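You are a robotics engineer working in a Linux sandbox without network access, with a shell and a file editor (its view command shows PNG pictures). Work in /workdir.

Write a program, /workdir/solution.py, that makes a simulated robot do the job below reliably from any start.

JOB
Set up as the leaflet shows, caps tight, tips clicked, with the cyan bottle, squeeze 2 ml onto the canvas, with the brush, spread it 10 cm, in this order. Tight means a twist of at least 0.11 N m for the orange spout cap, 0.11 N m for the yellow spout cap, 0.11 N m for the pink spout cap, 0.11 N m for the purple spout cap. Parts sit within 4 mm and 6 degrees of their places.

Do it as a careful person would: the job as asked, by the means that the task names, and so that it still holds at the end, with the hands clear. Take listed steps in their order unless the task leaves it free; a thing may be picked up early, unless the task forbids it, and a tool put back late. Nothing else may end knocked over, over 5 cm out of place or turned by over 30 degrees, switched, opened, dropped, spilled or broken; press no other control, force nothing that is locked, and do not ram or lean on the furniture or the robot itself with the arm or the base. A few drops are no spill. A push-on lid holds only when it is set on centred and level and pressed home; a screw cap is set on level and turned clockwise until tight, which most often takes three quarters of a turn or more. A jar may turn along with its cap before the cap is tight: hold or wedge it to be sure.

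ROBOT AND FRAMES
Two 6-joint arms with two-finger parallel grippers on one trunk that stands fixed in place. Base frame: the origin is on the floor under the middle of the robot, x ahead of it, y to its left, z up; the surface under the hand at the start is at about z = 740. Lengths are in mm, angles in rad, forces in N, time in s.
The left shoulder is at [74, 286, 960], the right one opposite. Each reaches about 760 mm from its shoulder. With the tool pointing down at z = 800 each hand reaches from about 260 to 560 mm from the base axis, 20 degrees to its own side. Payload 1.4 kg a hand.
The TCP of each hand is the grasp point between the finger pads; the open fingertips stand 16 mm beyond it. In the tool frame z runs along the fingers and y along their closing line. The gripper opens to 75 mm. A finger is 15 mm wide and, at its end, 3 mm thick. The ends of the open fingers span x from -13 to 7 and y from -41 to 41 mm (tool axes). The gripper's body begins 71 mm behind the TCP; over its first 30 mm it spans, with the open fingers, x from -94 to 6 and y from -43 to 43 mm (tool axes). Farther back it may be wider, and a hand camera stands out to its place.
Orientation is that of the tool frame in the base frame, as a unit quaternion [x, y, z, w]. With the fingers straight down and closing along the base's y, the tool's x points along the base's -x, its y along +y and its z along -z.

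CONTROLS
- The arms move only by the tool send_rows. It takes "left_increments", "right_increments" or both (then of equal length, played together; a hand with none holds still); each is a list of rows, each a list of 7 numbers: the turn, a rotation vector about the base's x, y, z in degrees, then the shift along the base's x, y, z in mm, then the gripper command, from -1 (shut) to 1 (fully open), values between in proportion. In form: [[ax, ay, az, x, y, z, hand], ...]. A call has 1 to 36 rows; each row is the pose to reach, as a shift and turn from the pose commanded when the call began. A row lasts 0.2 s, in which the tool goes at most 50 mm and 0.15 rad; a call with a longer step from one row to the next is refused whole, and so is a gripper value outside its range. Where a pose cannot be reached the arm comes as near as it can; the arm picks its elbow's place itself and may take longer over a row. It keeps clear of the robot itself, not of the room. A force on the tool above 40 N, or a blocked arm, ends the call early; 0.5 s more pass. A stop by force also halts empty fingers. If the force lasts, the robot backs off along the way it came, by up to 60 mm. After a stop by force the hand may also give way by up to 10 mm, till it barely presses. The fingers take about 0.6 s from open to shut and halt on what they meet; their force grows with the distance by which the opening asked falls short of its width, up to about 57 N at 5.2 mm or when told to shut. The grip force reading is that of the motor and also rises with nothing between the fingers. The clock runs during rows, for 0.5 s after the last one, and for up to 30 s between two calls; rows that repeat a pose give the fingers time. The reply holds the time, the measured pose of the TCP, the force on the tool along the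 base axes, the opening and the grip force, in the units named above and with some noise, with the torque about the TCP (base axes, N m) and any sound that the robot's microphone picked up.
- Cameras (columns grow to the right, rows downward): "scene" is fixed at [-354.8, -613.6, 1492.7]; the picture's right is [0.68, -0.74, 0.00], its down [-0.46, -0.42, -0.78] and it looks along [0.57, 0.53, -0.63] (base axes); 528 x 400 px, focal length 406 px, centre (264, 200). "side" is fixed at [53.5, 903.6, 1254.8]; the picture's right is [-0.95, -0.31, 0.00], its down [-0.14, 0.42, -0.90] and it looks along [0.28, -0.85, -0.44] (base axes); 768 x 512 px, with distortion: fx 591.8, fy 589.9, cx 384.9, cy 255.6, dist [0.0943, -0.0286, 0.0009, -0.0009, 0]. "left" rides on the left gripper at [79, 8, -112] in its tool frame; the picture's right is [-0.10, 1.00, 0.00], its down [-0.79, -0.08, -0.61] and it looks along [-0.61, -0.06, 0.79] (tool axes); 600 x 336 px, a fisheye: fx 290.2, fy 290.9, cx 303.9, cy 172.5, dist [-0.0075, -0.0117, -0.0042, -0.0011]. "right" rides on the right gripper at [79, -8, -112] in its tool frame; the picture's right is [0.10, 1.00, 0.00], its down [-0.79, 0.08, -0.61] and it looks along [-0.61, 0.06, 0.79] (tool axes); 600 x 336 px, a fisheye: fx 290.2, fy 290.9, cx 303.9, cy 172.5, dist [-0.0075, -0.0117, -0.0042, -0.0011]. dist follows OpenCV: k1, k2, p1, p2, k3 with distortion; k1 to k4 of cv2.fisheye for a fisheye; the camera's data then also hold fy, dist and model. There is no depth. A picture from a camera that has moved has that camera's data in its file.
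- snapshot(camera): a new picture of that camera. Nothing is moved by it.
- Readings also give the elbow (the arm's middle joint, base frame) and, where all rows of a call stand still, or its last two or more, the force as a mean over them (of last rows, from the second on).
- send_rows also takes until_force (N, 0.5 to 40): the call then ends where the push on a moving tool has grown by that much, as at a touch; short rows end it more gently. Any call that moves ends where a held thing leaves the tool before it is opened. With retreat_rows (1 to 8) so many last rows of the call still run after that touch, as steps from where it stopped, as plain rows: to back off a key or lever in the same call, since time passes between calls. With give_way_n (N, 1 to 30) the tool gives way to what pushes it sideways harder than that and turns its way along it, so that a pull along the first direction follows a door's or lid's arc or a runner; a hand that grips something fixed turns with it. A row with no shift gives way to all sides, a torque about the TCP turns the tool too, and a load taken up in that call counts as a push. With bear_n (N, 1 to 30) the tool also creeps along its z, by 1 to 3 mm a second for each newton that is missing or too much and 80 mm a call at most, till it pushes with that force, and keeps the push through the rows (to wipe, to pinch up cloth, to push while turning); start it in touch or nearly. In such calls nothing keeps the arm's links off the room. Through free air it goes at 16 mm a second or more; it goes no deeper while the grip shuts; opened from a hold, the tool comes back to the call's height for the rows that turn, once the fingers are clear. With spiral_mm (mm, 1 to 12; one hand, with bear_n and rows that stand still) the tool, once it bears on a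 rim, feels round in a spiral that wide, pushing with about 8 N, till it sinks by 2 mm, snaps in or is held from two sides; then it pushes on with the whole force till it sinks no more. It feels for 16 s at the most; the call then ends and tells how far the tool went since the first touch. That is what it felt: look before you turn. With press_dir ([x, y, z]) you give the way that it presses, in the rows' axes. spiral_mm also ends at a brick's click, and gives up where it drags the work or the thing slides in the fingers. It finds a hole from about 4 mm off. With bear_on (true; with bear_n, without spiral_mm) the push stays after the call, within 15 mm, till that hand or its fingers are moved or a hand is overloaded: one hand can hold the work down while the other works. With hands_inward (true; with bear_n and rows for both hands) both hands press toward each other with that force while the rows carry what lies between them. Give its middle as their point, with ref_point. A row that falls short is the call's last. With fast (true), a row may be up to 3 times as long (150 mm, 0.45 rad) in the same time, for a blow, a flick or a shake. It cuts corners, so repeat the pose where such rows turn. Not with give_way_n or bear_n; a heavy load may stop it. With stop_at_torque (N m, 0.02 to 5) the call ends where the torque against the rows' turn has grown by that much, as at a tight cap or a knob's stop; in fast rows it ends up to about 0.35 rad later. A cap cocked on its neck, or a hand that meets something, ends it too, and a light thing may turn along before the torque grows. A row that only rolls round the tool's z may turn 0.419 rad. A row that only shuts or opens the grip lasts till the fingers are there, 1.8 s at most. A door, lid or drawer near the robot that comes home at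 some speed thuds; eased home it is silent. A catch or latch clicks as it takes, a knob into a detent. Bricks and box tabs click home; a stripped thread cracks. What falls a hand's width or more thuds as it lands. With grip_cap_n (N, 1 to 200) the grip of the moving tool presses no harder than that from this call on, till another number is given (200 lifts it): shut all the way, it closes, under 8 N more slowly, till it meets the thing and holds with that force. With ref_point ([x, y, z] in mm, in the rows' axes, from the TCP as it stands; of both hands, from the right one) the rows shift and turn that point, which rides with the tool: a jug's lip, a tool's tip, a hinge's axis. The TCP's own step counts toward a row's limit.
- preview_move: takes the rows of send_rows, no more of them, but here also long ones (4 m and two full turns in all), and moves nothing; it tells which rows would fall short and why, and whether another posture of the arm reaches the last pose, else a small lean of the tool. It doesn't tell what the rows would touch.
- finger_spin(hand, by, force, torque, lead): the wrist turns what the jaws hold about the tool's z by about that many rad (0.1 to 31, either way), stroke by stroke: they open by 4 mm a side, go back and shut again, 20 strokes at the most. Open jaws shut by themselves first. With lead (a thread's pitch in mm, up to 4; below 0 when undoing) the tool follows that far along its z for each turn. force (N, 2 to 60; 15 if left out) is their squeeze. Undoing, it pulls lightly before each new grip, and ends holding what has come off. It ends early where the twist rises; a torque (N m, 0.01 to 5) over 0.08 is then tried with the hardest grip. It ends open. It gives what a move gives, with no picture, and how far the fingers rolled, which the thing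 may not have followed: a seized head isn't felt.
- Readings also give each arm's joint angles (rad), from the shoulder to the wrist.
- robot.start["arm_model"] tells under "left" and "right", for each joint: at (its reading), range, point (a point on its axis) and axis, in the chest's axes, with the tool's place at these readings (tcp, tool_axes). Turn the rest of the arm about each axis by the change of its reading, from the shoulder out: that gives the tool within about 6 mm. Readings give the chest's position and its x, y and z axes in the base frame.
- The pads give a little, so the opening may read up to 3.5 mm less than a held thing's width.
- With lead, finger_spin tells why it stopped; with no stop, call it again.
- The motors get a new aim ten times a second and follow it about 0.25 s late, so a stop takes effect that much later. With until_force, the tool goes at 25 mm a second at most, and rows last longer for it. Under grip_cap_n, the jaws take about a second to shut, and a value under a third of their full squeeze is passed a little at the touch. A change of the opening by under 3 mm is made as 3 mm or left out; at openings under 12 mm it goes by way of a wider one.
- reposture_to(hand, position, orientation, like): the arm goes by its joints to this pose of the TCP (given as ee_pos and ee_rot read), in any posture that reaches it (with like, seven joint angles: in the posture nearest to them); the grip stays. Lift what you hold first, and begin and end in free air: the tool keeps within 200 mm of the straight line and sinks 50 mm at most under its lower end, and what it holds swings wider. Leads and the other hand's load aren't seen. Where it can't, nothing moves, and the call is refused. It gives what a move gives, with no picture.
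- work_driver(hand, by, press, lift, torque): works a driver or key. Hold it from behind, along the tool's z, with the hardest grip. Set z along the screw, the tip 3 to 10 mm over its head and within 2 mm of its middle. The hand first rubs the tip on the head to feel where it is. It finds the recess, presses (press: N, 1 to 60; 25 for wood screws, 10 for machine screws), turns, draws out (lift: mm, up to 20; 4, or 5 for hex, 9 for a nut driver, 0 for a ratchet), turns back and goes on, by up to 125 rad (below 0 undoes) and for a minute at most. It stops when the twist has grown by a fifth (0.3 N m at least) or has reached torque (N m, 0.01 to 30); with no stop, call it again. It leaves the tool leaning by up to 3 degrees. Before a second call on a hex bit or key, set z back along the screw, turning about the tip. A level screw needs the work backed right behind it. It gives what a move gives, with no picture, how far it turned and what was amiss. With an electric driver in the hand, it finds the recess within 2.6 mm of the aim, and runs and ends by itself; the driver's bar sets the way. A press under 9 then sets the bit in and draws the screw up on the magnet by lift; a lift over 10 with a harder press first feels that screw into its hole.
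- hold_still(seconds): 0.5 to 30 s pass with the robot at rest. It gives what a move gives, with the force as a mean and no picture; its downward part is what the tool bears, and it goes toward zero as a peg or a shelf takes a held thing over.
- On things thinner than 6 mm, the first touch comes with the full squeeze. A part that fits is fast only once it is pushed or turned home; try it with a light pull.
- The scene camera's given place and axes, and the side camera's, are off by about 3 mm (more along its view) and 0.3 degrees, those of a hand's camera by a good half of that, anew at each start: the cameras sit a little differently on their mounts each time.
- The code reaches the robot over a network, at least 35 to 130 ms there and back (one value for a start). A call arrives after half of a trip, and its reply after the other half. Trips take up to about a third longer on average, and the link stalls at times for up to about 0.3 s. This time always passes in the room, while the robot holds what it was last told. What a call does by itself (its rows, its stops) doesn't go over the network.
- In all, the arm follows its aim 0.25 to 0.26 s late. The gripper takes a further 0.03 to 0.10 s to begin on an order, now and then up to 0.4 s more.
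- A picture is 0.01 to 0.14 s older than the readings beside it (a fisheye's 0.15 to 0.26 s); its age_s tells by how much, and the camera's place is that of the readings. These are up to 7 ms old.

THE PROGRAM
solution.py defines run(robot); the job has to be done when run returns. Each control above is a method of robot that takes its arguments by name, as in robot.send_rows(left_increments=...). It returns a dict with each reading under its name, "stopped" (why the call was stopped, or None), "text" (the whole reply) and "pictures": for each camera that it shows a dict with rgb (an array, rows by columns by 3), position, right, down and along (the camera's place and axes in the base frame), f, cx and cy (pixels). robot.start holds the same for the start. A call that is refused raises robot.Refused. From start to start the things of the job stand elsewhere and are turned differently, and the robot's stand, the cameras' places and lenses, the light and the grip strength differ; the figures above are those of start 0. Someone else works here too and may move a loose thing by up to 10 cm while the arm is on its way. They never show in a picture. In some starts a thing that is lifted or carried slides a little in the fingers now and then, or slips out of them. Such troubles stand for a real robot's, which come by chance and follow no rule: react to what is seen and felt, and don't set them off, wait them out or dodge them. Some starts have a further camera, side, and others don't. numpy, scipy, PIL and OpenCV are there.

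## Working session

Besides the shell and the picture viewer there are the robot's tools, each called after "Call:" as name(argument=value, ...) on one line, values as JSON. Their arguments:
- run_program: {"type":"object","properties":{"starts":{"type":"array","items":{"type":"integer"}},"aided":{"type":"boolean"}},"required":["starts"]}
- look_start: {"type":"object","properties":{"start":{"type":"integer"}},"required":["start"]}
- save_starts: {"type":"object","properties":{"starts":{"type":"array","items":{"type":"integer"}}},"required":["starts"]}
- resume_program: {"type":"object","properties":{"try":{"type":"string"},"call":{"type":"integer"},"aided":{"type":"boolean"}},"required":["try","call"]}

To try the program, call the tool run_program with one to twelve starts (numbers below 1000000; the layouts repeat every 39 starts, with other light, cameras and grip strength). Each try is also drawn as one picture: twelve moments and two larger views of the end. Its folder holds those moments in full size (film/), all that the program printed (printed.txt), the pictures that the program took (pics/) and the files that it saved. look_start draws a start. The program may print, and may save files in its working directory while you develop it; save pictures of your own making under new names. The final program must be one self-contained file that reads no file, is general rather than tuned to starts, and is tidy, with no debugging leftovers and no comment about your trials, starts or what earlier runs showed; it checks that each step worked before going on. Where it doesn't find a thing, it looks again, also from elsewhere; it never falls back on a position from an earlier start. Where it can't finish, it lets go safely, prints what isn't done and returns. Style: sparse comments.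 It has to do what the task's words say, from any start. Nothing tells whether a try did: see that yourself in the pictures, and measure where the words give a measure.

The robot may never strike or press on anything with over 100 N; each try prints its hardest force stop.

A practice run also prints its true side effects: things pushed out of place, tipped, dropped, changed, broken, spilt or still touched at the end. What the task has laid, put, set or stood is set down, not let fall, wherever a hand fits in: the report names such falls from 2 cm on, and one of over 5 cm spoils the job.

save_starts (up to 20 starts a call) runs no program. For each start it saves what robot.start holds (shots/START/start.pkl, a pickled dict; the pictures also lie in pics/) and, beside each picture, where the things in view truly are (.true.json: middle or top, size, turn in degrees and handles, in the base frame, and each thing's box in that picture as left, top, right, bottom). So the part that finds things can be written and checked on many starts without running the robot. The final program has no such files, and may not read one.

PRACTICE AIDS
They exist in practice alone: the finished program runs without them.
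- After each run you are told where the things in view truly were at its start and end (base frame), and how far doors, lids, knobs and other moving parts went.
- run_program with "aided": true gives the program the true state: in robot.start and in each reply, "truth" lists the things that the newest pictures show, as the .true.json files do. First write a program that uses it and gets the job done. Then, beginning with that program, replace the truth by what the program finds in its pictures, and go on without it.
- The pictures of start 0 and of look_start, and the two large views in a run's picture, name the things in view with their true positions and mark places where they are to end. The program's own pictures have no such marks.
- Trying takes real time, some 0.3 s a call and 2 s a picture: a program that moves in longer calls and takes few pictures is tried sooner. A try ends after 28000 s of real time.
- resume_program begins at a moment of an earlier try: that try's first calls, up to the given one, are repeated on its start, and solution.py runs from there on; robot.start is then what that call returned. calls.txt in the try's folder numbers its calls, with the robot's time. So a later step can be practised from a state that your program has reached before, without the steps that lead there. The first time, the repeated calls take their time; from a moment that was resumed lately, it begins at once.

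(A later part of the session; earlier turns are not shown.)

```bash
cd /workdir/w; wc -l src/*; cat src/a_base.py src/d_arm.py
```

```text
   257 src/a_base.py
   254 src/b_view.py
   343 src/c_things.py
   176 src/d_arm.py
   412 src/e_world.py
   403 src/f_hands.py
   246 src/g_job.py
   177 src/h_paint.py
  2268 total
"""Sets up the pour kit as its leaflet shows, squeezes cyan paint onto the canvas and brushes it out.

Lengths are in mm and angles in rad; poses are 4 x 4 matrices in the robot's base frame.
"""
import contextlib
import copy
from collections import namedtuple

import cv2
import numpy as np
from scipy import ndimage
from scipy.linalg import block_diag
from scipy.spatial import ConvexHull
from scipy.spatial.distance import cdist
from scipy.spatial.transform import Rotation

cv2.setNumThreads(1)
DEG = np.pi / 180

# The kit. Places on the tray are given from the middle of its four frames, x toward the rack.
TABLE = 740.0
MAT = TABLE + 13.7
RACK_TOP = MAT + 23.6
FRAMES = [(42.0, -105.0), (42.0, 105.0), (-42.0, -105.0), (-42.0, 105.0)]
HOLES = [(129.8, y) for y in (136.0, 68.0, 0.0, -68.0, -136.0)]
COLOURS = ["orange", "yellow", "pink", "purple"]


class Failed(Exception):
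    """A step did not work; the message says how."""


# ---------------------------------------------------------------- geometry

def shift(x, y=0.0, z=0.0):
    x, y, z = np.broadcast_arrays(x, y, z)
    pose = np.tile(np.eye(4), x.shape + (1, 1))
    pose[..., 0, 3], pose[..., 1, 3], pose[..., 2, 3] = x, y, z
    return pose


def turn(axis, angle):
    i, j = {"x": (1, 2), "y": (2, 0), "z": (0, 1)}[axis]
    pose = np.tile(np.eye(4), np.shape(angle) + (1, 1))
    pose[..., i, i] = pose[..., j, j] = np.cos(angle)
    pose[..., j, i], pose[..., i, j] = np.sin(angle), -np.sin(angle)
    return pose


def rigid(position, rotation):
    pose = shift(*np.moveaxis(np.asarray(position, float) + 0 * rotation[..., 0], -1, 0))
    pose[..., :3, :3] = rotation
    return pose


def inverse(pose):
    back = np.swapaxes(pose[..., :3, :3], -1, -2)
    return rigid(-(back @ pose[..., :3, 3:])[..., 0], back)


def apply(pose, points):
    return np.atleast_2d(points) @ np.swapaxes(pose[..., :3, :3], -1, -2) + pose[..., None, :3, 3]


def nudged(pose, step):
    """Shifts a pose by step[:3] and turns it about its own origin by step[3:], both in the outer axes."""
    step = np.asarray(step, float)
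    spin = Rotation.from_rotvec(step[..., 3:].reshape(-1, 3)).as_matrix().reshape(step.shape[:-1] + (3, 3))
    return rigid(pose[..., :3, 3] + step[..., :3], spin @ pose[..., :3, :3])


def difference(a, b):
    """The step that takes pose b to pose a."""
    spin = a[..., :3, :3] @ np.swapaxes(b[..., :3, :3], -1, -2)
    vector = Rotation.from_matrix(spin.reshape(-1, 3, 3)).as_rotvec().reshape(spin.shape[:-1])
    return np.concatenate([a[..., :3, 3] - b[..., :3, 3], vector], -1)


def lever(offset):
    """Takes a step of a body at one point to its step at another, that far off."""
    matrix = np.eye(6)
    matrix[:3, 3:] = np.cross(offset, np.eye(3))
    return matrix


def swung(pose, pivot, spin):
    """Turns a pose about a point by a rotation vector."""
    centre = shift(*np.moveaxis(np.asarray(pivot, float), -1, 0))
    return nudged(centre, np.concatenate([0 * spin, spin], -1)) @ inverse(centre) @ pose


def norm(vector):
    return np.linalg.norm(vector, axis=-1)


def wrap(angle, period=2 * np.pi):
    return (angle + period / 2) % period - period / 2


def heading(pose):
    return np.arctan2(pose[..., 1, 0], pose[..., 0, 0])


def lean(pose):
    return np.arccos(np.clip(pose[..., 2, 2], -1, 1))


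def spread(shifts, turns):
    """A covariance for a pose step."""
    return np.diag(np.r_[np.broadcast_to(shifts, 3), np.broadcast_to(turns, 3) * DEG] ** 2)


def grid(*axes):
    return np.stack([a.ravel() for a in np.meshgrid(*axes, indexing="ij")], -1).astype(float)


def hand_pose(position, azimuth, tilt):
    """The fingers close level and point toward the azimuth, tilted up from straight down."""
    position = np.moveaxis(np.asarray(position, float), -1, 0)
    return shift(*position) @ turn("z", azimuth) @ turn("y", np.pi - np.asarray(tilt))


# ---------------------------------------------------------------- the arms' geometry and its errors

JOINT_LOW = np.array([-1.4, -1.45, 0.5, -1.5, -1.48, -2.02])
JOINT_HIGH = np.array([1.4, 1.98, 2.98, 1.5, 1.48, 2.02])
FLANGE = turn("y", np.pi / 2) @ shift(44.0, 0.0, 166.3)
UPPER_ARM, FOREARM, FOREARM_BEND = 264.0, np.hypot(245.0, 60.0), np.arctan2(60.0, 245.0)
FEET = {"left": shift(60.0, 300.0, 960.0), "right": shift(60.0, -300.0, 960.0)}
MOUNTS = {"left": rigid((78.8, 7.8, -111.9), Rotation.from_quat((-0.21724, -0.23975, 0.70098, 0.63558)).as_matrix()),
          "right": rigid((78.8, -7.8, -113.6), Rotation.from_quat((-0.23938, -0.21736, 0.6357, 0.70095)).as_matrix())}


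def links(q):
    """Frames of shoulder, elbow, wrist pitch, wrist yaw and tool, from the arm's foot."""
    shoulder = turn("z", q[..., 0]) @ shift(20.0)
    elbow = shoulder @ turn("y", q[..., 1]) @ shift(0.0, 0.0, UPPER_ARM)
    pitch = elbow @ turn("y", q[..., 2] - np.pi / 2) @ shift(245.0, 0.0, 60.0)
    yaw = pitch @ turn("y", q[..., 3]) @ shift(74.0)
    return shoulder, elbow, pitch, yaw, yaw @ turn("z", q[..., 4]) @ turn("x", q[..., 5]) @ FLANGE


def solve_joints(pose):
    """Joint angles for a tool pose given from the arm's foot; an arm that is too short comes out stretched."""
    wrist = pose @ inverse(FLANGE)
    x, y, z = np.moveaxis(wrist[..., :3, 3], -1, 0)
    azimuth = np.arctan2(y, x)
    m = turn("z", -azimuth) @ wrist
    pitch = np.arctan2(-m[..., 2, 0], m[..., 0, 0])
    out, up = np.hypot(x, y) - 20.0 - 74.0 * np.cos(pitch), z + 74.0 * np.sin(pitch)
    bend = np.arccos(np.clip((out ** 2 + up ** 2 - UPPER_ARM ** 2 - FOREARM ** 2) / (2 * UPPER_ARM * FOREARM), -1, 1))
    shoulder = np.arctan2(out, up) - np.arctan2(FOREARM * np.sin(bend), UPPER_ARM + FOREARM * np.cos(bend))
    elbow = bend + FOREARM_BEND
    return np.stack([azimuth, shoulder, elbow, wrap(pitch + np.pi / 2 - shoulder - elbow),
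                     np.arcsin(np.clip(m[..., 1, 0], -1, 1)), np.arctan2(-m[..., 1, 2], m[..., 1, 1])], -1)


def joint_room(q):
    """How far the joints are from their stops; a nearly straight elbow counts by the tilt of the hand it allows."""
    stretch = (511.6 - 516.0 * np.cos((q[..., 2] - FOREARM_BEND) / 2)) / 240
    return np.minimum(np.minimum(q - JOINT_LOW, JOINT_HIGH - q).min(-1), stretch)


def gravity_load(q):
    """Rough torque of the arm's own weight on each joint, in N m."""
    shoulder, elbow, pitch, yaw, tool = links(q)
    at = [frame[..., :3, 3] for frame in (shoulder, elbow, pitch, yaw)]
    hand = (tool @ shift(-39.0, 0.0, -86.0))[..., :3, 3]
    masses = [(1.4, (at[0] + at[1]) / 2), (1.0, (at[1] + at[2]) / 2), (0.9, at[3]), (0.7, hand)]
    axes = [shoulder[..., :3, 1]] * 3 + [yaw[..., :3, 2], tool[..., :3, 2]]
    load = [np.zeros(q.shape[:-1])]
    for k, axis in enumerate(axes):
        j = min(k, 3)
        moment = sum(mass * (place - at[j]) for mass, place in masses[j:])
        load.append(9.81e-3 * (moment[..., 0] * axis[..., 1] - moment[..., 1] * axis[..., 0]))
    return np.stack(load, -1)


class Calibration:
    """A Kalman filter for where the hands and the tray truly are, fed by pictures of the tray.

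    Each arm has its joints' offsets, sag under load and play, a step of its foot and a step of its camera.
    The tray's place and heading come last.
    """
    UNITS = np.r_[np.full(18, DEG), np.tile(np.repeat((1, DEG), 3), 2)]
    GUESS = UNITS * np.ravel([(0, 0.13, 0.43, 0, 0, 0), (0, 0.04, 0, 0.25, 0.7, 0), (0.11, 0.02, 0, 0, 0.03, 0),
                              (0, 0, -2, 0.08, -0.83, 0), (0, 0, 0, -0.08, -0.11, 0)])
    DOUBT = UNITS * np.ravel([(1, 0.6, 0.7, 2.5, 2, 3), (0.001, 0.015, 0.02, 0.06, 0.3, 0.05), np.full(6, 0.015),
                              (8, 8, 2.5, 0.2, 0.45, 0.001), (1.2, 1, 1.8, 0.15, 0.15, 0.3)])
    BACKLASH = np.array([0, 0, 0, 0.12, 0.04, 0]) * DEG
    JITTER = np.array([0.05, 0.035, 0.04, 0.05, 0.05, 0.06]) * DEG
    SCALE = np.r_[DOUBT, DOUBT, 70.0, 90.0, 3 * DEG]

    def __init__(self):
        self.x = np.r_[self.GUESS, self.GUESS, 450.0, 50.0, 0.0]
        self.covariance = np.diag(self.SCALE ** 2)

    def part(self, side, x=None):
        x = self.x if x is None else x
        return x[..., :30] if side == "left" else x[..., 30:60]

    def tray(self, x=None):
        x = self.x if x is None else x
        return shift(x[..., -3], x[..., -2]) @ turn("z", x[..., -1])

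    def mount(self, side, x=None):
        return nudged(MOUNTS[side], self.part(side, x)[..., 24:])

    def foot(self, side, x=None):
        return nudged(FEET[side], self.part(side, x)[..., 18:24])

    def joint_error(self, side, q, drift, x=None):
        part, load = self.part(side, x), gravity_load(q)
        return part[..., :6] + part[..., 6:12] * load - part[..., 12:18] * drift + self.BACKLASH * np.tanh(load / 0.05)

    def tool(self, side, q, drift=0.0, trim=0.0, x=None):
        return self.foot(side, x) @ links(q + self.joint_error(side, q, drift, x) + trim)[-1]

    def motors(self, side, pose, drift=0.0, trim=0.0):
        true = solve_joints(inverse(self.foot(side)) @ pose)
        return true - self.joint_error(side, true - self.part(side)[:6], drift) - trim

    def camera(self, side, q, drift, x):
        """The camera's pose against the tray at x, its derivatives by the state, and its jitter."""
        x = x + np.vstack([np.zeros(len(x)), np.diag(self.SCALE * 1e-4)])
        poses = self.tray() @ inverse(self.tray(x)) @ self.tool(side, q, drift, x=x) @ self.mount(side, x)
        slope = (difference(poses[1:], poses[0]) / (self.SCALE[:, None] * 1e-4)).T
        joints = self.part(side, slope)[:, :6]
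        return poses[0], slope, joints @ np.diag(self.JITTER ** 2) @ joints.T + spread(0.25, 0.03)

    def expect(self, side, q, drift):
        pose, slope, jitter = self.camera(side, q, drift, self.x)
        return pose, slope @ self.covariance @ slope.T + jitter

    def loosen_tray(self, slide, twist):
        self.covariance[-3:, -3:] += np.diag([slide, slide, twist * DEG]) ** 2

    def learn(self, side, q, drift, pose, information, pull):
        """Takes in a sighting: a cost with gradient `pull` and curvature `information` at a camera pose.

        Gives the camera's pose against the updated tray.
        """
        x = self.x
        for _ in range(3):
            expected, slope, jitter = self.camera(side, q, drift, x)
            soften = np.linalg.inv(np.eye(6) + information @ (slope @ self.covariance @ slope.T + jitter))
            gain = self.covariance @ slope.T @ soften
            x = self.x - gain @ (information @ (difference(expected, pose) + slope @ (self.x - x)) + pull)
        covariance = self.covariance - gain @ information @ slope @ self.covariance
        pose = self.tray(x) @ inverse(self.tray()) @ pose
        self.x, self.covariance = x, (covariance + covariance.T) / 2
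        return pose

    def trim(self, side, q, drift, pose):
        """The joints' passing error that explains a measured camera pose."""
        expected, slope, jitter = self.camera(side, q, drift, self.x)
        return self.JITTER ** 2 * (self.part(side, slope)[:, :6].T @ np.linalg.solve(jitter, difference(pose, expected)))


# ---------------------------------------------------------------- moving an arm

STIFFNESS = np.array([80.0, 80.0, 80.0, 10.0, 10.0, 10.0])
FRICTION = np.array([4.5, 11.0, -11.0, 9.0, -5.0, 4.5]) * 1e-3
FINGER_BALLS = np.array([(3.5, 1.5, 14.5, 2), (-4, 1.5, 12.5, 2), (2.5, 2.5, 3, 3), (-12, 2.5, 1, 3), (1.5, 4, -11, 5),
                         (-10, 4, -11, 5), (-22, 3, -12, 5), (-2, 8, -28, 10), (-28, 5, -28, 9), (-7, 13, -50, 16),
                         (-35, 10, -52, 16), (-7, 13, -64, 16), (-55, 10, -64, 18)], float)
HAND_BALLS = np.vstack([np.c_[grid((-12, -44, -76), (-26, 0, 26), [-86]), np.full(9, 23)],
                        [(-44, 0, -115, 36), (-44, 0, -150, 38), (8, 0, -113, 13), (32, 0, -113, 12), (56, 0, -113, 12)]])


def ramp(length, stride):
    """Shares of a way for successive rows, easing in and out."""
    count = max(int(np.ceil(length / stride)), 1)
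    speeds = np.r_[0.5, np.ones(count - 1), 0.5] if count < 3 else np.r_[0.35, 0.7, np.ones(count - 2), 0.65, 0.3]
    return np.cumsum(speeds) / speeds.sum()


class Arm:
    """One arm. Its joints are springs with friction, so a force is made by aiming them past their goals."""

    def __init__(self, robot, calibration, side):
        self.robot, self.calibration, self.side = robot, calibration, side
        self.read(robot.start)
        self.goal, self.aim, self.opening = self.q, self.q, self.gap
        self.drift, self.trim, self.bias, self.bare_bias = np.zeros((4, 6))
        self.force = np.zeros(3)
        self.held, self.grasp, self.held_gap, self.heard = None, None, 0.0, ""

    def read(self, reply):
        pose = rigid(reply[self.side + "_ee_pos"], Rotation.from_quat(reply[self.side + "_ee_rot"]).as_matrix())
        self.q = solve_joints(inverse(FEET[self.side]) @ pose)
        self.gap = reply[self.side + "_finger_gap"]

    @property
    def pose(self):
        return self.calibration.tool(self.side, self.q, self.drift, self.trim)

    @property
    def target(self):
        return self.calibration.tool(self.side, self.goal, self.drift, self.trim)

    def motors(self, poses):
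        return self.calibration.motors(self.side, poses, self.drift, self.trim)

    def fingers(self):
        """The fingers as a thing that hides others; they are as dark as a hollow."""
        fingers = Thing("fingers", "fingers", pieces=[Piece(hull, "hollow") for hull in finger_hulls(self.gap)])
        fingers.put(self.pose)
        return fingers

    def balls(self, q, gap, load=True):
        """Centres and radii of balls that cover the fingers, the hand, what it holds, and the arm."""
        frames = links(q + self.calibration.joint_error(self.side, q, 0.0) + self.trim)
        shoulder, elbow, pitch, yaw, tool = (self.calibration.foot(self.side) @ frame for frame in frames)
        finger = FINGER_BALLS + (0, gap / 2, 0, 0)
        hand = np.vstack([np.stack([finger, finger * (1, -1, 1, 1)], 1).reshape(-1, 4), HAND_BALLS,
                          np.r_[self.calibration.mount(self.side)[:3, 3], 16]])
        if load and self.held is not None:
            filling = self.held.balls()
            hand = np.vstack([hand, np.c_[apply(self.held.local, filling[:, :3]), filling[:, 3]]])
        centres = [apply(tool, hand[:, :3]), apply(yaw, [(0, 0, 0), (0, 0, 35)]),
                   apply(pitch, [(0, 0, 0)]), apply(elbow @ turn("y", q[..., 2] - np.pi / 2), grid((0, 60, 120, 180), [0], [50])),
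                   apply(shoulder @ turn("y", q[..., 1]), grid([0], [0], (140, 200, 264)))]
        return np.concatenate(centres, -2), np.r_[hand[:, 3], np.full(10, 45.0)]

    def windup(self, q, force):
        """How far the aims must lead the joints for the tool to exert a force."""
        places = links(q[..., None, :] + np.vstack([np.zeros(6), np.eye(6) * 1e-5]))[-1][..., :3, 3]
        return ((places[..., 1:, :] - places[..., :1, :]) * force[..., None, :]).sum(-1) / 1e-2 / STIFFNESS

    def play(self, path, opening=None, force=None, rest=0, shake=0.0, **options):
        """Goes through joint angles, one set a row; tells whether it got through.

        Opening and force may be given for each row; a single force is built up evenly on the way.
        """
        path, force = np.array(path), self.force if force is None else np.asarray(force, float)
        if joint_room(path).min() < min(joint_room(self.goal), 0) - 0.01:
            raise Failed("a place is out of reach")
        forces = force if force.ndim > 1 else np.linspace(self.force, force, len(path) + 1)[1:]
        openings = np.broadcast_to(self.opening if opening is None else opening, len(path))
        rows = np.c_[path + self.windup(path, forces) + self.bias + shake, openings]
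        for q in path:
            self.drift, self.goal = np.clip(self.drift + (q - self.goal) / 0.0016, -1, 1), q
        self.force = forces[-1]
        return self.send(np.vstack([rows] + [rows[-1]] * rest), **options)

    def send(self, wanted, **options):
        """Sends rows of joint aims and opening, split where a step is too long."""
        rows, last = [], self.aim
        for aim, opening in zip(np.clip(wanted[:, :6], JOINT_LOW - 0.03, JOINT_HIGH + 0.03), wanted[:, 6]):
            step = difference(*links(np.array([aim, last]))[-1])
            count = 1 + int(max(norm(step[:3]) / 47, norm(step[3:]) / 0.14))
            rows += [np.r_[between, opening] for between in np.linspace(last, aim, count + 1)[1:]]
            last = aim
        self.heard = ""
        through = all(self.call(part, **options) for part in np.array_split(np.array(rows), 1 + (len(rows) - 1) // 36))
        if not through:
            # A stop resets the robot's aim; the arm shows the new one once it is shaken to rest.
            self.goal, self.aim, self.force = self.q, self.q + self.bias, np.zeros(3)
            shake = np.outer(np.r_[np.linspace(2.3, 0.5, 8) * (-1) ** np.arange(8), 0], FRICTION)
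            self.call(np.c_[self.aim + shake, np.full(len(shake), 0 if self.held else self.gap + 4)])
            self.goal, self.aim = self.q, self.q + self.bias
        if self.held and self.gap < 0.6 * self.held_gap:
            thing, pose = self.held, self.held.pose
            self.forget(shift(*pose[:2, 3], thing.level) @ turn("z", heading(pose)))
            thing.lost = True
            raise Failed(f"the {thing.name} slipped from the fingers")
        return through

    def call(self, rows, **options):
        steps = difference(links(rows[:, :6])[-1], links(self.aim)[-1])
        increments = np.c_[steps[:, 3:] / DEG, steps[:, :3], np.clip(rows[:, 6] / 37.5 - 1, -1, 1)]
        try:
            reply = self.robot.send_rows(**{self.side + "_increments": increments.tolist()}, **options)
        except self.robot.Refused as refusal:
            self.goal, self.force = self.q, np.zeros(3)
            raise Failed(f"a move was refused: {refusal}") from refusal
        self.read(reply)
        self.aim, self.opening = rows[-1, :6], rows[-1, 6]
        self.heard += " ".join(line for line in reply["text"].splitlines() if line.startswith("heard"))
        DEV.sent(self, reply, options)  # dev
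        return not reply["stopped"]

    def follow(self, corners, stride=36.0, **options):
        """Goes straight in joint space from corner to corner."""
        corners = np.vstack([self.goal, corners])
        length = np.r_[0, np.cumsum(joint_way(corners[:-1], corners[1:]) + 1e-6)]
        at = ramp(length[-1], stride) * length[-1]
        return self.play(np.stack([np.interp(at, length, c) for c in corners.T], 1), **options)

    def glide(self, pose, stride=12.0, **options):
        """Goes straight to a pose."""
        step = difference(pose, self.target)
        shares = ramp(max(norm(step[:3]), 250 * norm(step[3:])), stride)
        return self.play(self.motors(nudged(self.target, shares[:, None] * step)), **options)

    def wiggle(self, path, amplitudes):
        """Goes along a path with a shake that takes the friction out of the joints."""
        shake = np.outer(np.r_[amplitudes * (-1) ** np.arange(len(path)), 0], FRICTION)
        through = self.play(np.vstack([path, path[-1]]), shake=shake)
        self.drift = np.zeros(6)
        return through

    def settle(self, pose):
        """Comes to rest at a near pose, and learns from the miss."""
        self.drift = np.zeros(6)
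        want = self.motors(pose)
        lead = int(joint_way(self.goal, want) / 10)
        path = np.vstack([np.linspace(self.goal, want, lead + 2)[1:], np.tile(want, (10, 1))])
        if self.wiggle(path, np.r_[np.zeros(lead), np.linspace(2.3, 0.5, 11)]):
            miss = difference(pose, self.pose)
            DEV.note("settle", miss * (1, 1, 1, 1000, 1000, 1000))  # dev
            if norm(miss[:3]) > 20:
                raise Failed("something is in the hand's way")
            self.bias = self.bias + np.interp(norm(miss[:2]), (0.8, 2.5), (0.3, 0.8)) * (want - self.q)

    def take(self, thing, local):
        thing.carrier, thing.local = self, local
        self.held, self.grasp, self.held_gap, self.bare_bias = thing, local, self.gap, self.bias

    def forget(self, pose, carrier=None):
        """Notes that the held thing is now at a pose of its own."""
        self.held.put(pose, carrier)
        self.held.doubt = resting(self.held, 2.0)
        self.held, self.bias = None, self.bare_bias

    def grip(self, opening, squeeze=None):
        return self.send(np.r_[self.aim, opening][None], **({} if squeeze is None else {"grip_cap_n": squeeze}))


def joint_way(a, b):
    """About how far the hand goes between two sets of joint angles."""
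    return norm((a - b) * (450, 400, 350, 330, 330, 300))
```

```bash
cd /workdir/w; cat src/e_world.py
```

```text
# ---------------------------------------------------------------- what is known of the room

PARKED = {"left": np.array([0.35, 0.0, 1.6, 1.25, 0.0, 0.0]), "right": np.array([-0.15, 0.0, 1.6, 1.25, 0.0, 0.0])}
SURVEY = {"left": [(290, 90, 960, -35, -5), (290, 240, 960, -20, -8), (280, 380, 960, 10, -8), (420, 250, 960, -60, 25),
                   (380, 160, 940, -10, 15)],
          "right": [(290, -90, 975, 35, -3), (280, -270, 975, 20, -5), (270, -400, 975, -10, -5), (440, -320, 975, 0, 12),
                    (430, -230, 975, 65, 25), (400, -160, 975, 10, 15)]}


def postures():
    """Many tool poses from the arm's foot, from which to choose one to look from."""
    q = np.random.default_rng(2).uniform((-1.3, -0.6, 0.6, -0.6, -1.1, -1.6), (1.3, 1.3, 2.4, 1.45, 1.1, 1.6), (150000, 6))
    tools = links(q[joint_room(q) > 0.06])[-1]
    return tools[(tools[:, 0, 3] > 130) & (np.abs(tools[:, 2, 3] - 50) < 150) & (tools[:, 2, 2] < -0.3)]


POSTURES = postures()


def crowding(clearance):
    return np.where(clearance > 0, (7 / (np.abs(clearance) + 1.5)) ** 2, np.inf)


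class World:
    """The arms, the things, and the ways of looking at them and of moving among them."""

    def __init__(self, robot):
        self.robot, self.calibration = robot, Calibration()
        self.arms = [Arm(robot, self.calibration, side) for side in FEET]
        self.tray = Thing("tray", "tray")
        self.tray.put(self.calibration.tray())
        self.canvas, self.brush = Thing("canvas", "canvas", "marble"), Thing("brush", "brush", "orange")
        self.cyan, self.cup = Thing("cyan bottle", "squeeze bottle", "teal"), Thing("drip cup", "cup", "hollow")
        self.risers = [Thing("riser", "riser", "sky") for _ in FRAMES]
        self.bottles, self.caps, self.tips = ([Thing(f"{colour} {kind}", kind, colour) for colour in COLOURS]
                                              for kind in ("bottle", "cap", "tip"))
        self.things = [self.canvas, self.brush, *self.risers, self.cyan, *self.bottles, self.cup, *self.caps, *self.tips]
        self.fixtures = [self.tray]
        self.plate = Thing("base plate", "room", pieces=[block((-90, 172), (-445, 445), (790, 862))])
        self.plate.put(np.eye(4))
        self.room = [self.plate]
        self.white = {}

    def other(self, arm):
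        return self.arms[arm is self.arms[0]]

    def solids(self, *without):
        return [thing for thing in self.fixtures + self.things if thing.local is not None
                and not any(thing is left or thing.rides_on(left) for left in without)]

    def standing(self, *without):
        """What may hide a thing in a picture."""
        return ([thing for thing in self.solids(*without) if thing in self.fixtures or not thing.lost]
                + [self.plate] + [arm.fingers() for arm in self.arms])

    def rests(self, thing):
        """The levels and attitudes in which to seek a thing; one that has been handled may have fallen."""
        if thing.home is None:
            return [(thing.level, np.eye(4))]
        levels = {TABLE, MAT + 2, RACK_TOP, thing.level, self.canvas.pose[2, 3] + 17.6}
        rests = [(level, attitude) for level in levels for attitude in [np.eye(4)] + [thing.on_its_side()] * (thing.fold > 1)]
        rises = () if thing.site is None else {0, thing.site.depth}
        return rests + [(thing.site.pose[2, 3] + rise, np.eye(4)) for rise in rises]

    def has_room(self, thing, place, others):
        """Whether a thing could rest at a place: on the table, on another thing, or at the site it was meant for."""
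        site = None if thing.site is None else thing.site.pose[:3, 3]
        if site is not None and norm(place - site) < 15 + thing.site.depth and -1 < place[2] - site[2] < thing.site.depth + 1:
            return True
        x, y = apply(inverse(self.tray.pose), place)[0, :2]
        below, above = np.min([other.distance(place + np.array([(0, 0, -2), (0, 0, 8)])) for other in others], 0)
        return -215 < x < 340 and abs(y) < 700 and above > 4 and (place[2] in (TABLE, thing.level) or below < 6)

    # Looking

    def look(self, arm):
        """Takes a picture and learns from the tray in it where the camera is."""
        picture = self.robot.snapshot(camera=arm.side)["pictures"][arm.side]
        arm.q = solve_joints(inverse(FEET[arm.side]) @ View.stated_pose(picture) @ inverse(MOUNTS[arm.side]))
        view = View(picture, *self.calibration.expect(arm.side, arm.q, arm.drift))
        view.arm, view.q, view.drift = arm, arm.q, arm.drift
        view.clear &= 1 - view.silhouette(finger_hulls(arm.gap), 3, self.calibration.mount(arm.side))
        centres, radii = (rows[2 * len(FINGER_BALLS):] for rows in self.other(arm).balls(self.other(arm).q, 0, False))
        for pixel, size in zip(view.project(centres), radii / norm(centres - view.eye) * view.focal[0]):
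            cv2.circle(view.clear, tuple(map(int, pixel)), int(1.1 * size) + 2, 0, -1)
        view.white = self.white.get(arm.side, view.white)
        view.placed = self.place_view(view)
        if view.placed:
            arm.trim = self.calibration.trim(arm.side, arm.q, arm.drift, view.pose)
            if arm.side not in self.white and view.balance(apply(self.tray.pose, BARE_TABLE)):
                self.white[arm.side] = view.white
        else:
            view.pose = arm.pose @ self.calibration.mount(arm.side)
            view.doubt = spread(0.7, 0.15)
        DEV.viewed(self, view)  # dev
        return view

    def place_view(self, view):
        """Fits a view to the tray, which may have slid; tells whether that worked."""
        calibration, tray, state = self.calibration, self.tray.pose, (view.arm.side, view.q, view.drift)
        hidden = view.silhouette([hull for thing in self.solids() + [self.other(view.arm).fingers()]
                                  if thing is not self.tray and norm(thing.pose[:2, 3] - view.eye[:2]) < 700 for hull in thing.hulls()], 2)
        saved = calibration.covariance.copy()
        best = None
        for slide in (0, 4, 50):
            calibration.loosen_tray(slide, slide / 5)
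            view.pose, view.doubt = calibration.expect(*state)
            vague = view.doubt.diagonal()[:3].max() > 3 ** 2 or view.doubt.diagonal()[3:].max() > (0.7 * DEG) ** 2
            start = None
            if view.doubt.diagonal()[:3].max() > 12 ** 2 or view.doubt.diagonal()[3:].max() > (1.2 * DEG) ** 2:
                start = nudged(view.pose, search(lambda x: tray_match(view, tray, nudged(view.pose, x), hidden), view.doubt))
            fit = fit_camera(view, tray, start, hidden, (8, 5, 3, 2) if vague else (5, 3, 2))
            if fit is None:
                break
            step = difference(fit[0], view.pose)
            surprise = step @ np.linalg.solve(view.doubt, step)
            DEV.note("tray", slide, fit[3], surprise, step * (1, 1, 1, 57.3, 57.3, 57.3))  # dev
            if fit[3] > (0.7 if slide > 10 else 0.55) and surprise < 25:
                best = fit
                break
        if best is None:
            calibration.covariance = saved
            view.pose, view.doubt = calibration.expect(*state)
            return False
        view.doubt = np.linalg.inv(np.linalg.inv(view.doubt) + best[1]) + spread(0.15, 0.03)
        view.pose = calibration.learn(*state, *best[:3])
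        self.tray.put(calibration.tray())
        return True

    def seek(self, thing, views, within=np.inf):
        """Searches the views for a thing, near its last place if asked; tells whether it was found."""
        others = self.standing(thing)

        def allowed(place):
            return (thing.local is None or norm(place[:2] - thing.pose[:2, 3]) < within) and self.has_room(thing, place, others)

        found = find(thing, views, self.rests(thing), others, allowed)
        DEV.note("seek", thing.name, found and (round(float(found[0]), 2), found[1][:3, 3]))  # dev
        if found is None or found[0] < thing.convincing:
            return False
        thing.put(found[1])
        thing.doubt, thing.lost = found[2], False
        return True

    def refit(self, thing, view, slide=4.0, wide=False):
        """Measures a standing thing anew. Gives None if it is out of sight, else whether it is there."""
        others = self.standing(thing)
        doubt = resting(thing, slide) + (0 if thing.home is None else thing.doubt)
        pose, doubt = track(thing, doubt, [view], others) if wide else fit_thing(thing, thing.pose, doubt, [view], others)
        score, count = likeness(thing, pose, [view], others)
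        DEV.note("refit", thing.name, score, count, difference(pose, thing.pose) * (1, 1, 1, 57.3, 57.3, 57.3), np.sqrt(doubt.diagonal()[:2]))  # dev
        if count < 10:
            return None
        if score < thing.convincing:
            return False
        thing.put(pose, thing.carrier)
        thing.doubt, thing.lost = doubt, False
        return True

    def gauge(self, doubts, views):
        """Measures things together with the cameras; each has its own doubt against what carries it."""
        things = list(doubts)
        owners = things + [view.arm for view in views]
        poses = [thing.pose for thing in things] + [view.pose for view in views]
        chain = np.eye(6 * len(owners)).reshape(len(owners), 6, -1)
        for i, thing in enumerate(things):
            if thing.carrier in owners:
                j = owners.index(thing.carrier)
                chain[i] += lever(poses[i][:3, 3] - poses[j][:3, 3]) @ chain[j]
                if j >= len(things):
                    poses[i] = poses[j] @ inverse(self.calibration.mount(thing.carrier.side)) @ thing.local
        chain = chain.reshape(6 * len(owners), -1)
        doubt = chain @ block_diag(*doubts.values(), *(view.doubt for view in views)) @ chain.T
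        found, covariance = adjust(things, poses[:len(things)], doubt, views, self.standing())
        for i, owner in enumerate(owners): DEV.note("   gauge", getattr(owner, "name", None) or owner.side, difference(found[i], poses[i]) * D6, np.sqrt(covariance.diagonal()[6 * i:6 * i + 6]) * D6)  # dev
        for view, pose in zip(views, found[len(things):]):
            view.pose, view.arm.trim = pose, self.calibration.trim(view.arm.side, view.q, view.drift, pose)
        for thing, pose in zip(things, found):
            thing.put(pose, thing.carrier)
        for view in views: DEV.draw(self, view, "gauge", things)  # dev

    def look_both(self, arm):
        """A view from the other hand and one from this one, both placed against the tray as it is now."""
        first, tray = self.look(self.other(arm)), self.tray.pose
        second = self.look(arm)
        if first.placed:
            first.pose = self.tray.pose @ inverse(tray) @ first.pose
        return [first, second]

    def review(self, view):
        """Checks the loose things in a view and follows those that have been moved."""
        for thing in self.things:
            if thing.carrier is None and not thing.lost and norm(thing.pose[:3, 3] - view.eye) < 480:
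                score, count = likeness(thing, thing.pose, [view], self.standing(thing))
                if count >= 16 and score < 0.6 * thing.convincing and self.refit(thing, view) is False:
                    thing.lost = True
        for thing in self.things:
            if thing.lost:
                self.seek(thing, [view], 140)

    def viewpoints(self, arm, middle, without, floor, across=False, margin=0.0):
        """Joint angles from which the hand's camera has a free sight of a place, the best first.

        It looks from above, or else across the other camera's line of sight. With a margin, that much around
        the place must be clear of the other hand and of its load.
        """
        partner, mount = self.other(arm), self.calibration.mount(arm.side)
        tools = np.vstack([arm.target[None], self.calibration.foot(arm.side) @ POSTURES])
        x, y, z = apply(inverse(tools @ mount), middle)[:, 0].T
        good = (np.abs(x) < 0.8 * z) & (y > -0.42 * z) & (y * z < 0.6 * x ** 2 - 0.25 * z ** 2) & (z > 170)
        good &= tools[:, 2, 3] > floor
        q, eyes, aside = arm.motors(tools[good]), (tools[good] @ mount)[:, :3, 3], (x / z)[good]
        reach = norm(eyes - middle)
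        rays = (middle - eyes) / reach[:, None]
        way = joint_way(q, arm.goal)
        cost = reach / 100 + np.abs(aside) + way / 400 + (way > 5) + 0.25 * (q[:, 4:] ** 2).sum(1)
        if across:
            sight = middle - (partner.pose @ self.calibration.mount(partner.side))[:3, 3]
            cost += 2.5 / (norm(np.cross(rays, sight / norm(sight))) + 0.01) + 4 * (rays[:, 2] + 0.5) ** 2
        else:
            cost += 4 * (1 + rays[:, 2])
        centres, radii = partner.balls(partner.q, partner.gap, margin > 0)
        along = (centres - middle) @ rays.T
        gaps = np.sqrt(np.maximum(norm(centres - middle)[:, None] ** 2 - np.minimum(along, 0) ** 2, 0)) - radii[:, None]
        cost += np.interp(gaps.min(0), (-3, 4 + margin, 12 + margin), (6, 1, 0))
        best = np.argsort(np.where(joint_room(q) > 0.03, cost, np.inf))[:400]
        q, eyes, cost = q[best], eyes[best], cost[best]
        rays, reach = rays[best], reach[best]  # dev
        for other in self.solids(*self.arms, *without) + self.room[:2]:
            start, ends = apply(inverse(other.pose), middle)[0], apply(inverse(other.pose), eyes)
            for grow, price in (4.0, 4.0), (15.0, 1.0):
                cost += price * np.any([pierces(piece, start, ends, grow, False) for piece in other.pieces], 0)
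        roomy = self.clearance(arm, q, 30, partner=across or partner.held is not None) > 20 if len(q) else []
        DEV.note("   viewpoints", arm.side, across, len(q), np.sum(roomy), np.sort(cost[roomy])[:3], rays[roomy][cost[roomy].argmin()] if np.any(roomy) else "", reach[roomy][cost[roomy].argmin()] if np.any(roomy) else "")  # dev
        return q[roomy][np.argsort(cost[roomy])]

    def nearest(self, place):
        return min(self.arms, key=lambda arm: norm(FEET[arm.side][:3, 3] - place))

    def look_at(self, place, without=(), floor=TABLE + 185):
        """Looks at a place from above with a free hand, the nearer if it can; gives None if neither can."""
        for arm in self.nearest(place), self.other(self.nearest(place)):
            for choice in self.viewpoints(arm, place, without, floor)[:1] if arm.held is None else ():
                self.travel(arm, choice, 10)
                view = self.look(arm)
                self.review(view)
                return view
        return None

    def inspect(self, thing, slide=4.0):
        """Looks at a thing from above and measures it; tells whether it is there."""
        view = self.look_at(apply(thing.pose, thing.middle)[0], (thing,), thing.level + 185)
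        there = None if view is None else self.refit(thing, view, slide)
        thing.lost = thing.lost if there is None else not there
        return not thing.lost

    def hunt(self, thing, looks=30):
        """Looks for a lost thing, first around its last place and then all over the table."""
        places = apply(self.tray.pose, grid(np.arange(-170, 300, 90), np.arange(-630, 631, 90), [TABLE]))
        last = self.tray.pose[:3, 3] + (0, -250, TABLE) if thing.local is None else thing.pose[:3, 3]
        places = np.vstack([last, places[np.argsort(norm(places - last))]])
        for _ in range(looks):
            if len(places) == 0:
                break
            view = self.look_at(places[0] + (0, 0, 10), (thing,), TABLE + 210)
            places = places[1:]
            if view is not None:
                if (not thing.lost or self.seek(thing, [view])) and self.inspect(thing):
                    return True
                hidden = view.silhouette([hull for other in self.standing(thing, self.tray) if other is not self.plate
                                          for hull in other.hulls()], 4)
                seen = view.sees(places) & (view.sample(hidden, view.project(places), False) == 0) if len(places) else []
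                places = places[~(seen & (norm(places - view.eye) < 340))] if len(places) else places
        return False

    def locate(self, thing, accuracy=2.0):
        """Makes sure of a loose thing's place, and looks for others that have gone missing."""
        for other in self.things:
            if other.lost and other.local is not None and other is not thing and not self.hunt(other, 4):
                other.local = None
        if not thing.lost and thing.doubt[:2, :2].trace() > accuracy ** 2:
            self.inspect(thing)
        if thing.lost and not self.hunt(thing):
            raise Failed(f"the {thing.name} was not found")

    def watch(self, worker, middle, without, across=True, margin=0.0):
        """Brings the free hand's camera to where it sees what the working hand does at a place."""
        arm = self.other(worker)
        for choice in self.viewpoints(arm, middle, without, TABLE + 130, across, margin)[:60:20]:
            corners = self.route(arm, choice, arm.gap)[1] if joint_way(arm.goal, choice) > 5 else ()
            if corners is not None:
                if len(corners):
                    self.go(arm, corners, 10)
                return True
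        return False

    def survey(self):
        """Calibrates both hands on the tray and finds the things."""
        views = []
        for arm in self.arms:
            self.go(arm, PARKED[arm.side], 10, 0)
        for swing in 0, 15, -15:
            for arm in self.arms:
                if arm.side not in self.white:
                    for x, y, z, azimuth, tilt in SURVEY[arm.side]:
                        self.go(arm, arm.motors(hand_pose((x, y, z), (azimuth + swing) * DEG, (tilt + abs(swing) / 2) * DEG)))
                        views.append(self.look(arm))
                    self.go(arm, PARKED[arm.side], rest=0)
        if len(self.white) < 2:
            raise Failed("the tray was not found")
        for view in views:
            view.white, view.cache = self.white[view.arm.side], {}
            view.placed = view.placed or self.place_view(view)
        for view in views:
            view.pose, view.doubt = self.calibration.expect(view.arm.side, view.q, view.drift)
            fit = fit_camera(view, self.tray.pose)
            if fit is not None and fit[3] > 0.55:
                view.pose = fit[0]
        self.furnish(find_leaflet(views + [View(self.robot.start["pictures"]["scene"])], self.tray.pose))
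        for thing in self.things:
            self.seek(thing, views)
        self.locate(self.canvas, np.inf)
        stand = Thing("stand", "stand")
        stand.put(self.canvas.pose @ shift(0, 0, -50))
        self.fixtures.append(stand)
        for thing in self.things:
            if thing.lost:
                self.hunt(thing, 12)
        DEV.surveyed(self, views)  # dev

    def furnish(self, foot):
        """Adds the side wall and the leaflet; an unseen leaflet is given all the room behind the rack."""
        half = 360 if foot is None else 235
        wedge = Piece([(x, y, z) for y in (-half, half) for x, z in ((-6, 0), (146, 268), (280, 0), (280, 268))])
        leaflet, wall = Thing("leaflet", "room", pieces=[wedge]), Thing("wall", "room", pieces=[block((-300, 500), (-800, -720), (TABLE, 1400))])
        leaflet.put(self.tray.pose @ shift(185, 0, TABLE) if foot is None else foot)
        wall.put(self.tray.pose)
        self.room += [leaflet, wall]

    # Moving

    def clearance(self, arm, q, gap, without=(), load=True, partner=True):
        """The least distance between the arm and the room, for each set of joint angles."""
        centres, radii = arm.balls(q, gap, load)
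        above = centres[..., 2] - radii - TABLE
        # The fingertips may go right down to the table.
        above[..., :8] += 12
        least = above.min(-1)
        low, high = centres.min((0, 1)) - 90, centres.max((0, 1)) + 90
        for thing in self.solids(arm, *without) + self.room:
            middle = apply(thing.pose, thing.middle)[0]
            if norm(middle - np.clip(middle, low, high)) < thing.radius:
                least = np.minimum(least, (thing.distance(centres) - radii).min(-1))
        if partner:
            there, sizes = self.other(arm).balls(self.other(arm).q, self.other(arm).gap)
            apart = cdist(centres.reshape(-1, 3), there[18:]) - sizes[18:]
            least = np.minimum(least, (apart.min(1).reshape(centres.shape[:2]) - radii).min(-1) - 30)
        return least

    def route(self, arm, goal, gap):
        """A short and roomy way in joint space: its cost beyond that of the straight way, and its corners."""
        ends = np.array([arm.goal, goal])
        poses = self.calibration.tool(arm.side, ends)
        upright = arm.held is not None and lean(poses @ arm.held.local).max() < 8 * DEG
        inward = (FEET[arm.side][:3, 3] - poses[:, :3, 3]) * (1, 1, 0)
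        inward /= norm(inward)[:, None]
        rng = np.random.default_rng(1)
        lifts = grid((0, 35, 80, 130), (0, 35, 80, 130))
        plain = np.zeros((len(lifts), 2, 3))
        plain[..., 2] = lifts
        varied = rng.uniform(0, 120, (40, 2, 1)) * inward + rng.uniform((-25, -25, 20), (25, 25, 220), (40, 2, 3))
        best = np.inf, None
        for offsets in (plain, varied):
            vias = np.clip(arm.motors(shift(*np.moveaxis(offsets, -1, 0)) @ poses), JOINT_LOW + 0.02, JOINT_HIGH - 0.02)
            for pair in vias:
                corners = np.vstack([ends[0], pair, ends[1]])
                length = np.r_[0, np.cumsum(joint_way(corners[:-1], corners[1:]) + 1e-6)]
                if length[-1] / 100 > best[0]:
                    continue
                at = np.linspace(0, length[-1], 3 + int(length[-1] / 22))[1:-1]
                q = np.stack([np.interp(at, length, c) for c in corners.T], 1)
                allowance = np.clip(18 - 0.3 * np.minimum(at, length[-1] - at), 0, None)
                cost = length[-1] / 100 + 3 * crowding(self.clearance(arm, q, gap) - 10 + allowance).max()
                if upright:
                    cost += (lean(self.calibration.tool(arm.side, q) @ arm.held.local).max() / (14 * DEG)) ** 4
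                if cost < best[0]:
                    best = cost, corners[1:]
            if best[0] < joint_way(*ends) / 100 + 4:
                break
        return best[0] - joint_way(*ends) / 100, best[1]

    def travel(self, arm, goal, opening=None, insist=True, rest=1):
        """Takes an arm to joint angles. With `insist`, the other arm is parked if it is in the way."""
        if joint_way(arm.goal, goal) < 5:
            return
        other, gap = self.other(arm), max(arm.gap, opening or 0)
        insist = insist and other.held is None and joint_way(other.goal, PARKED[other.side]) > 20
        crowded = insist and self.clearance(arm, goal[None], gap, [self.tray, *self.things])[0] < 25
        cost, corners = (np.inf, None) if crowded else self.route(arm, goal, gap)
        if insist and cost > 6:
            self.travel(other, PARKED[other.side], insist=False, rest=0)
            cost, corners = self.route(arm, goal, gap)
        if corners is None:
            raise Failed("no free way for the arm")
        self.go(arm, corners, opening, rest)

    def go(self, arm, corners, opening=None, rest=1):
        arm.trim = np.zeros(6)
        if not arm.follow(corners, 40.0 if arm.held is None else 30.0, opening=opening, rest=rest):
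            raise Failed("the arm was stopped on its way")
```

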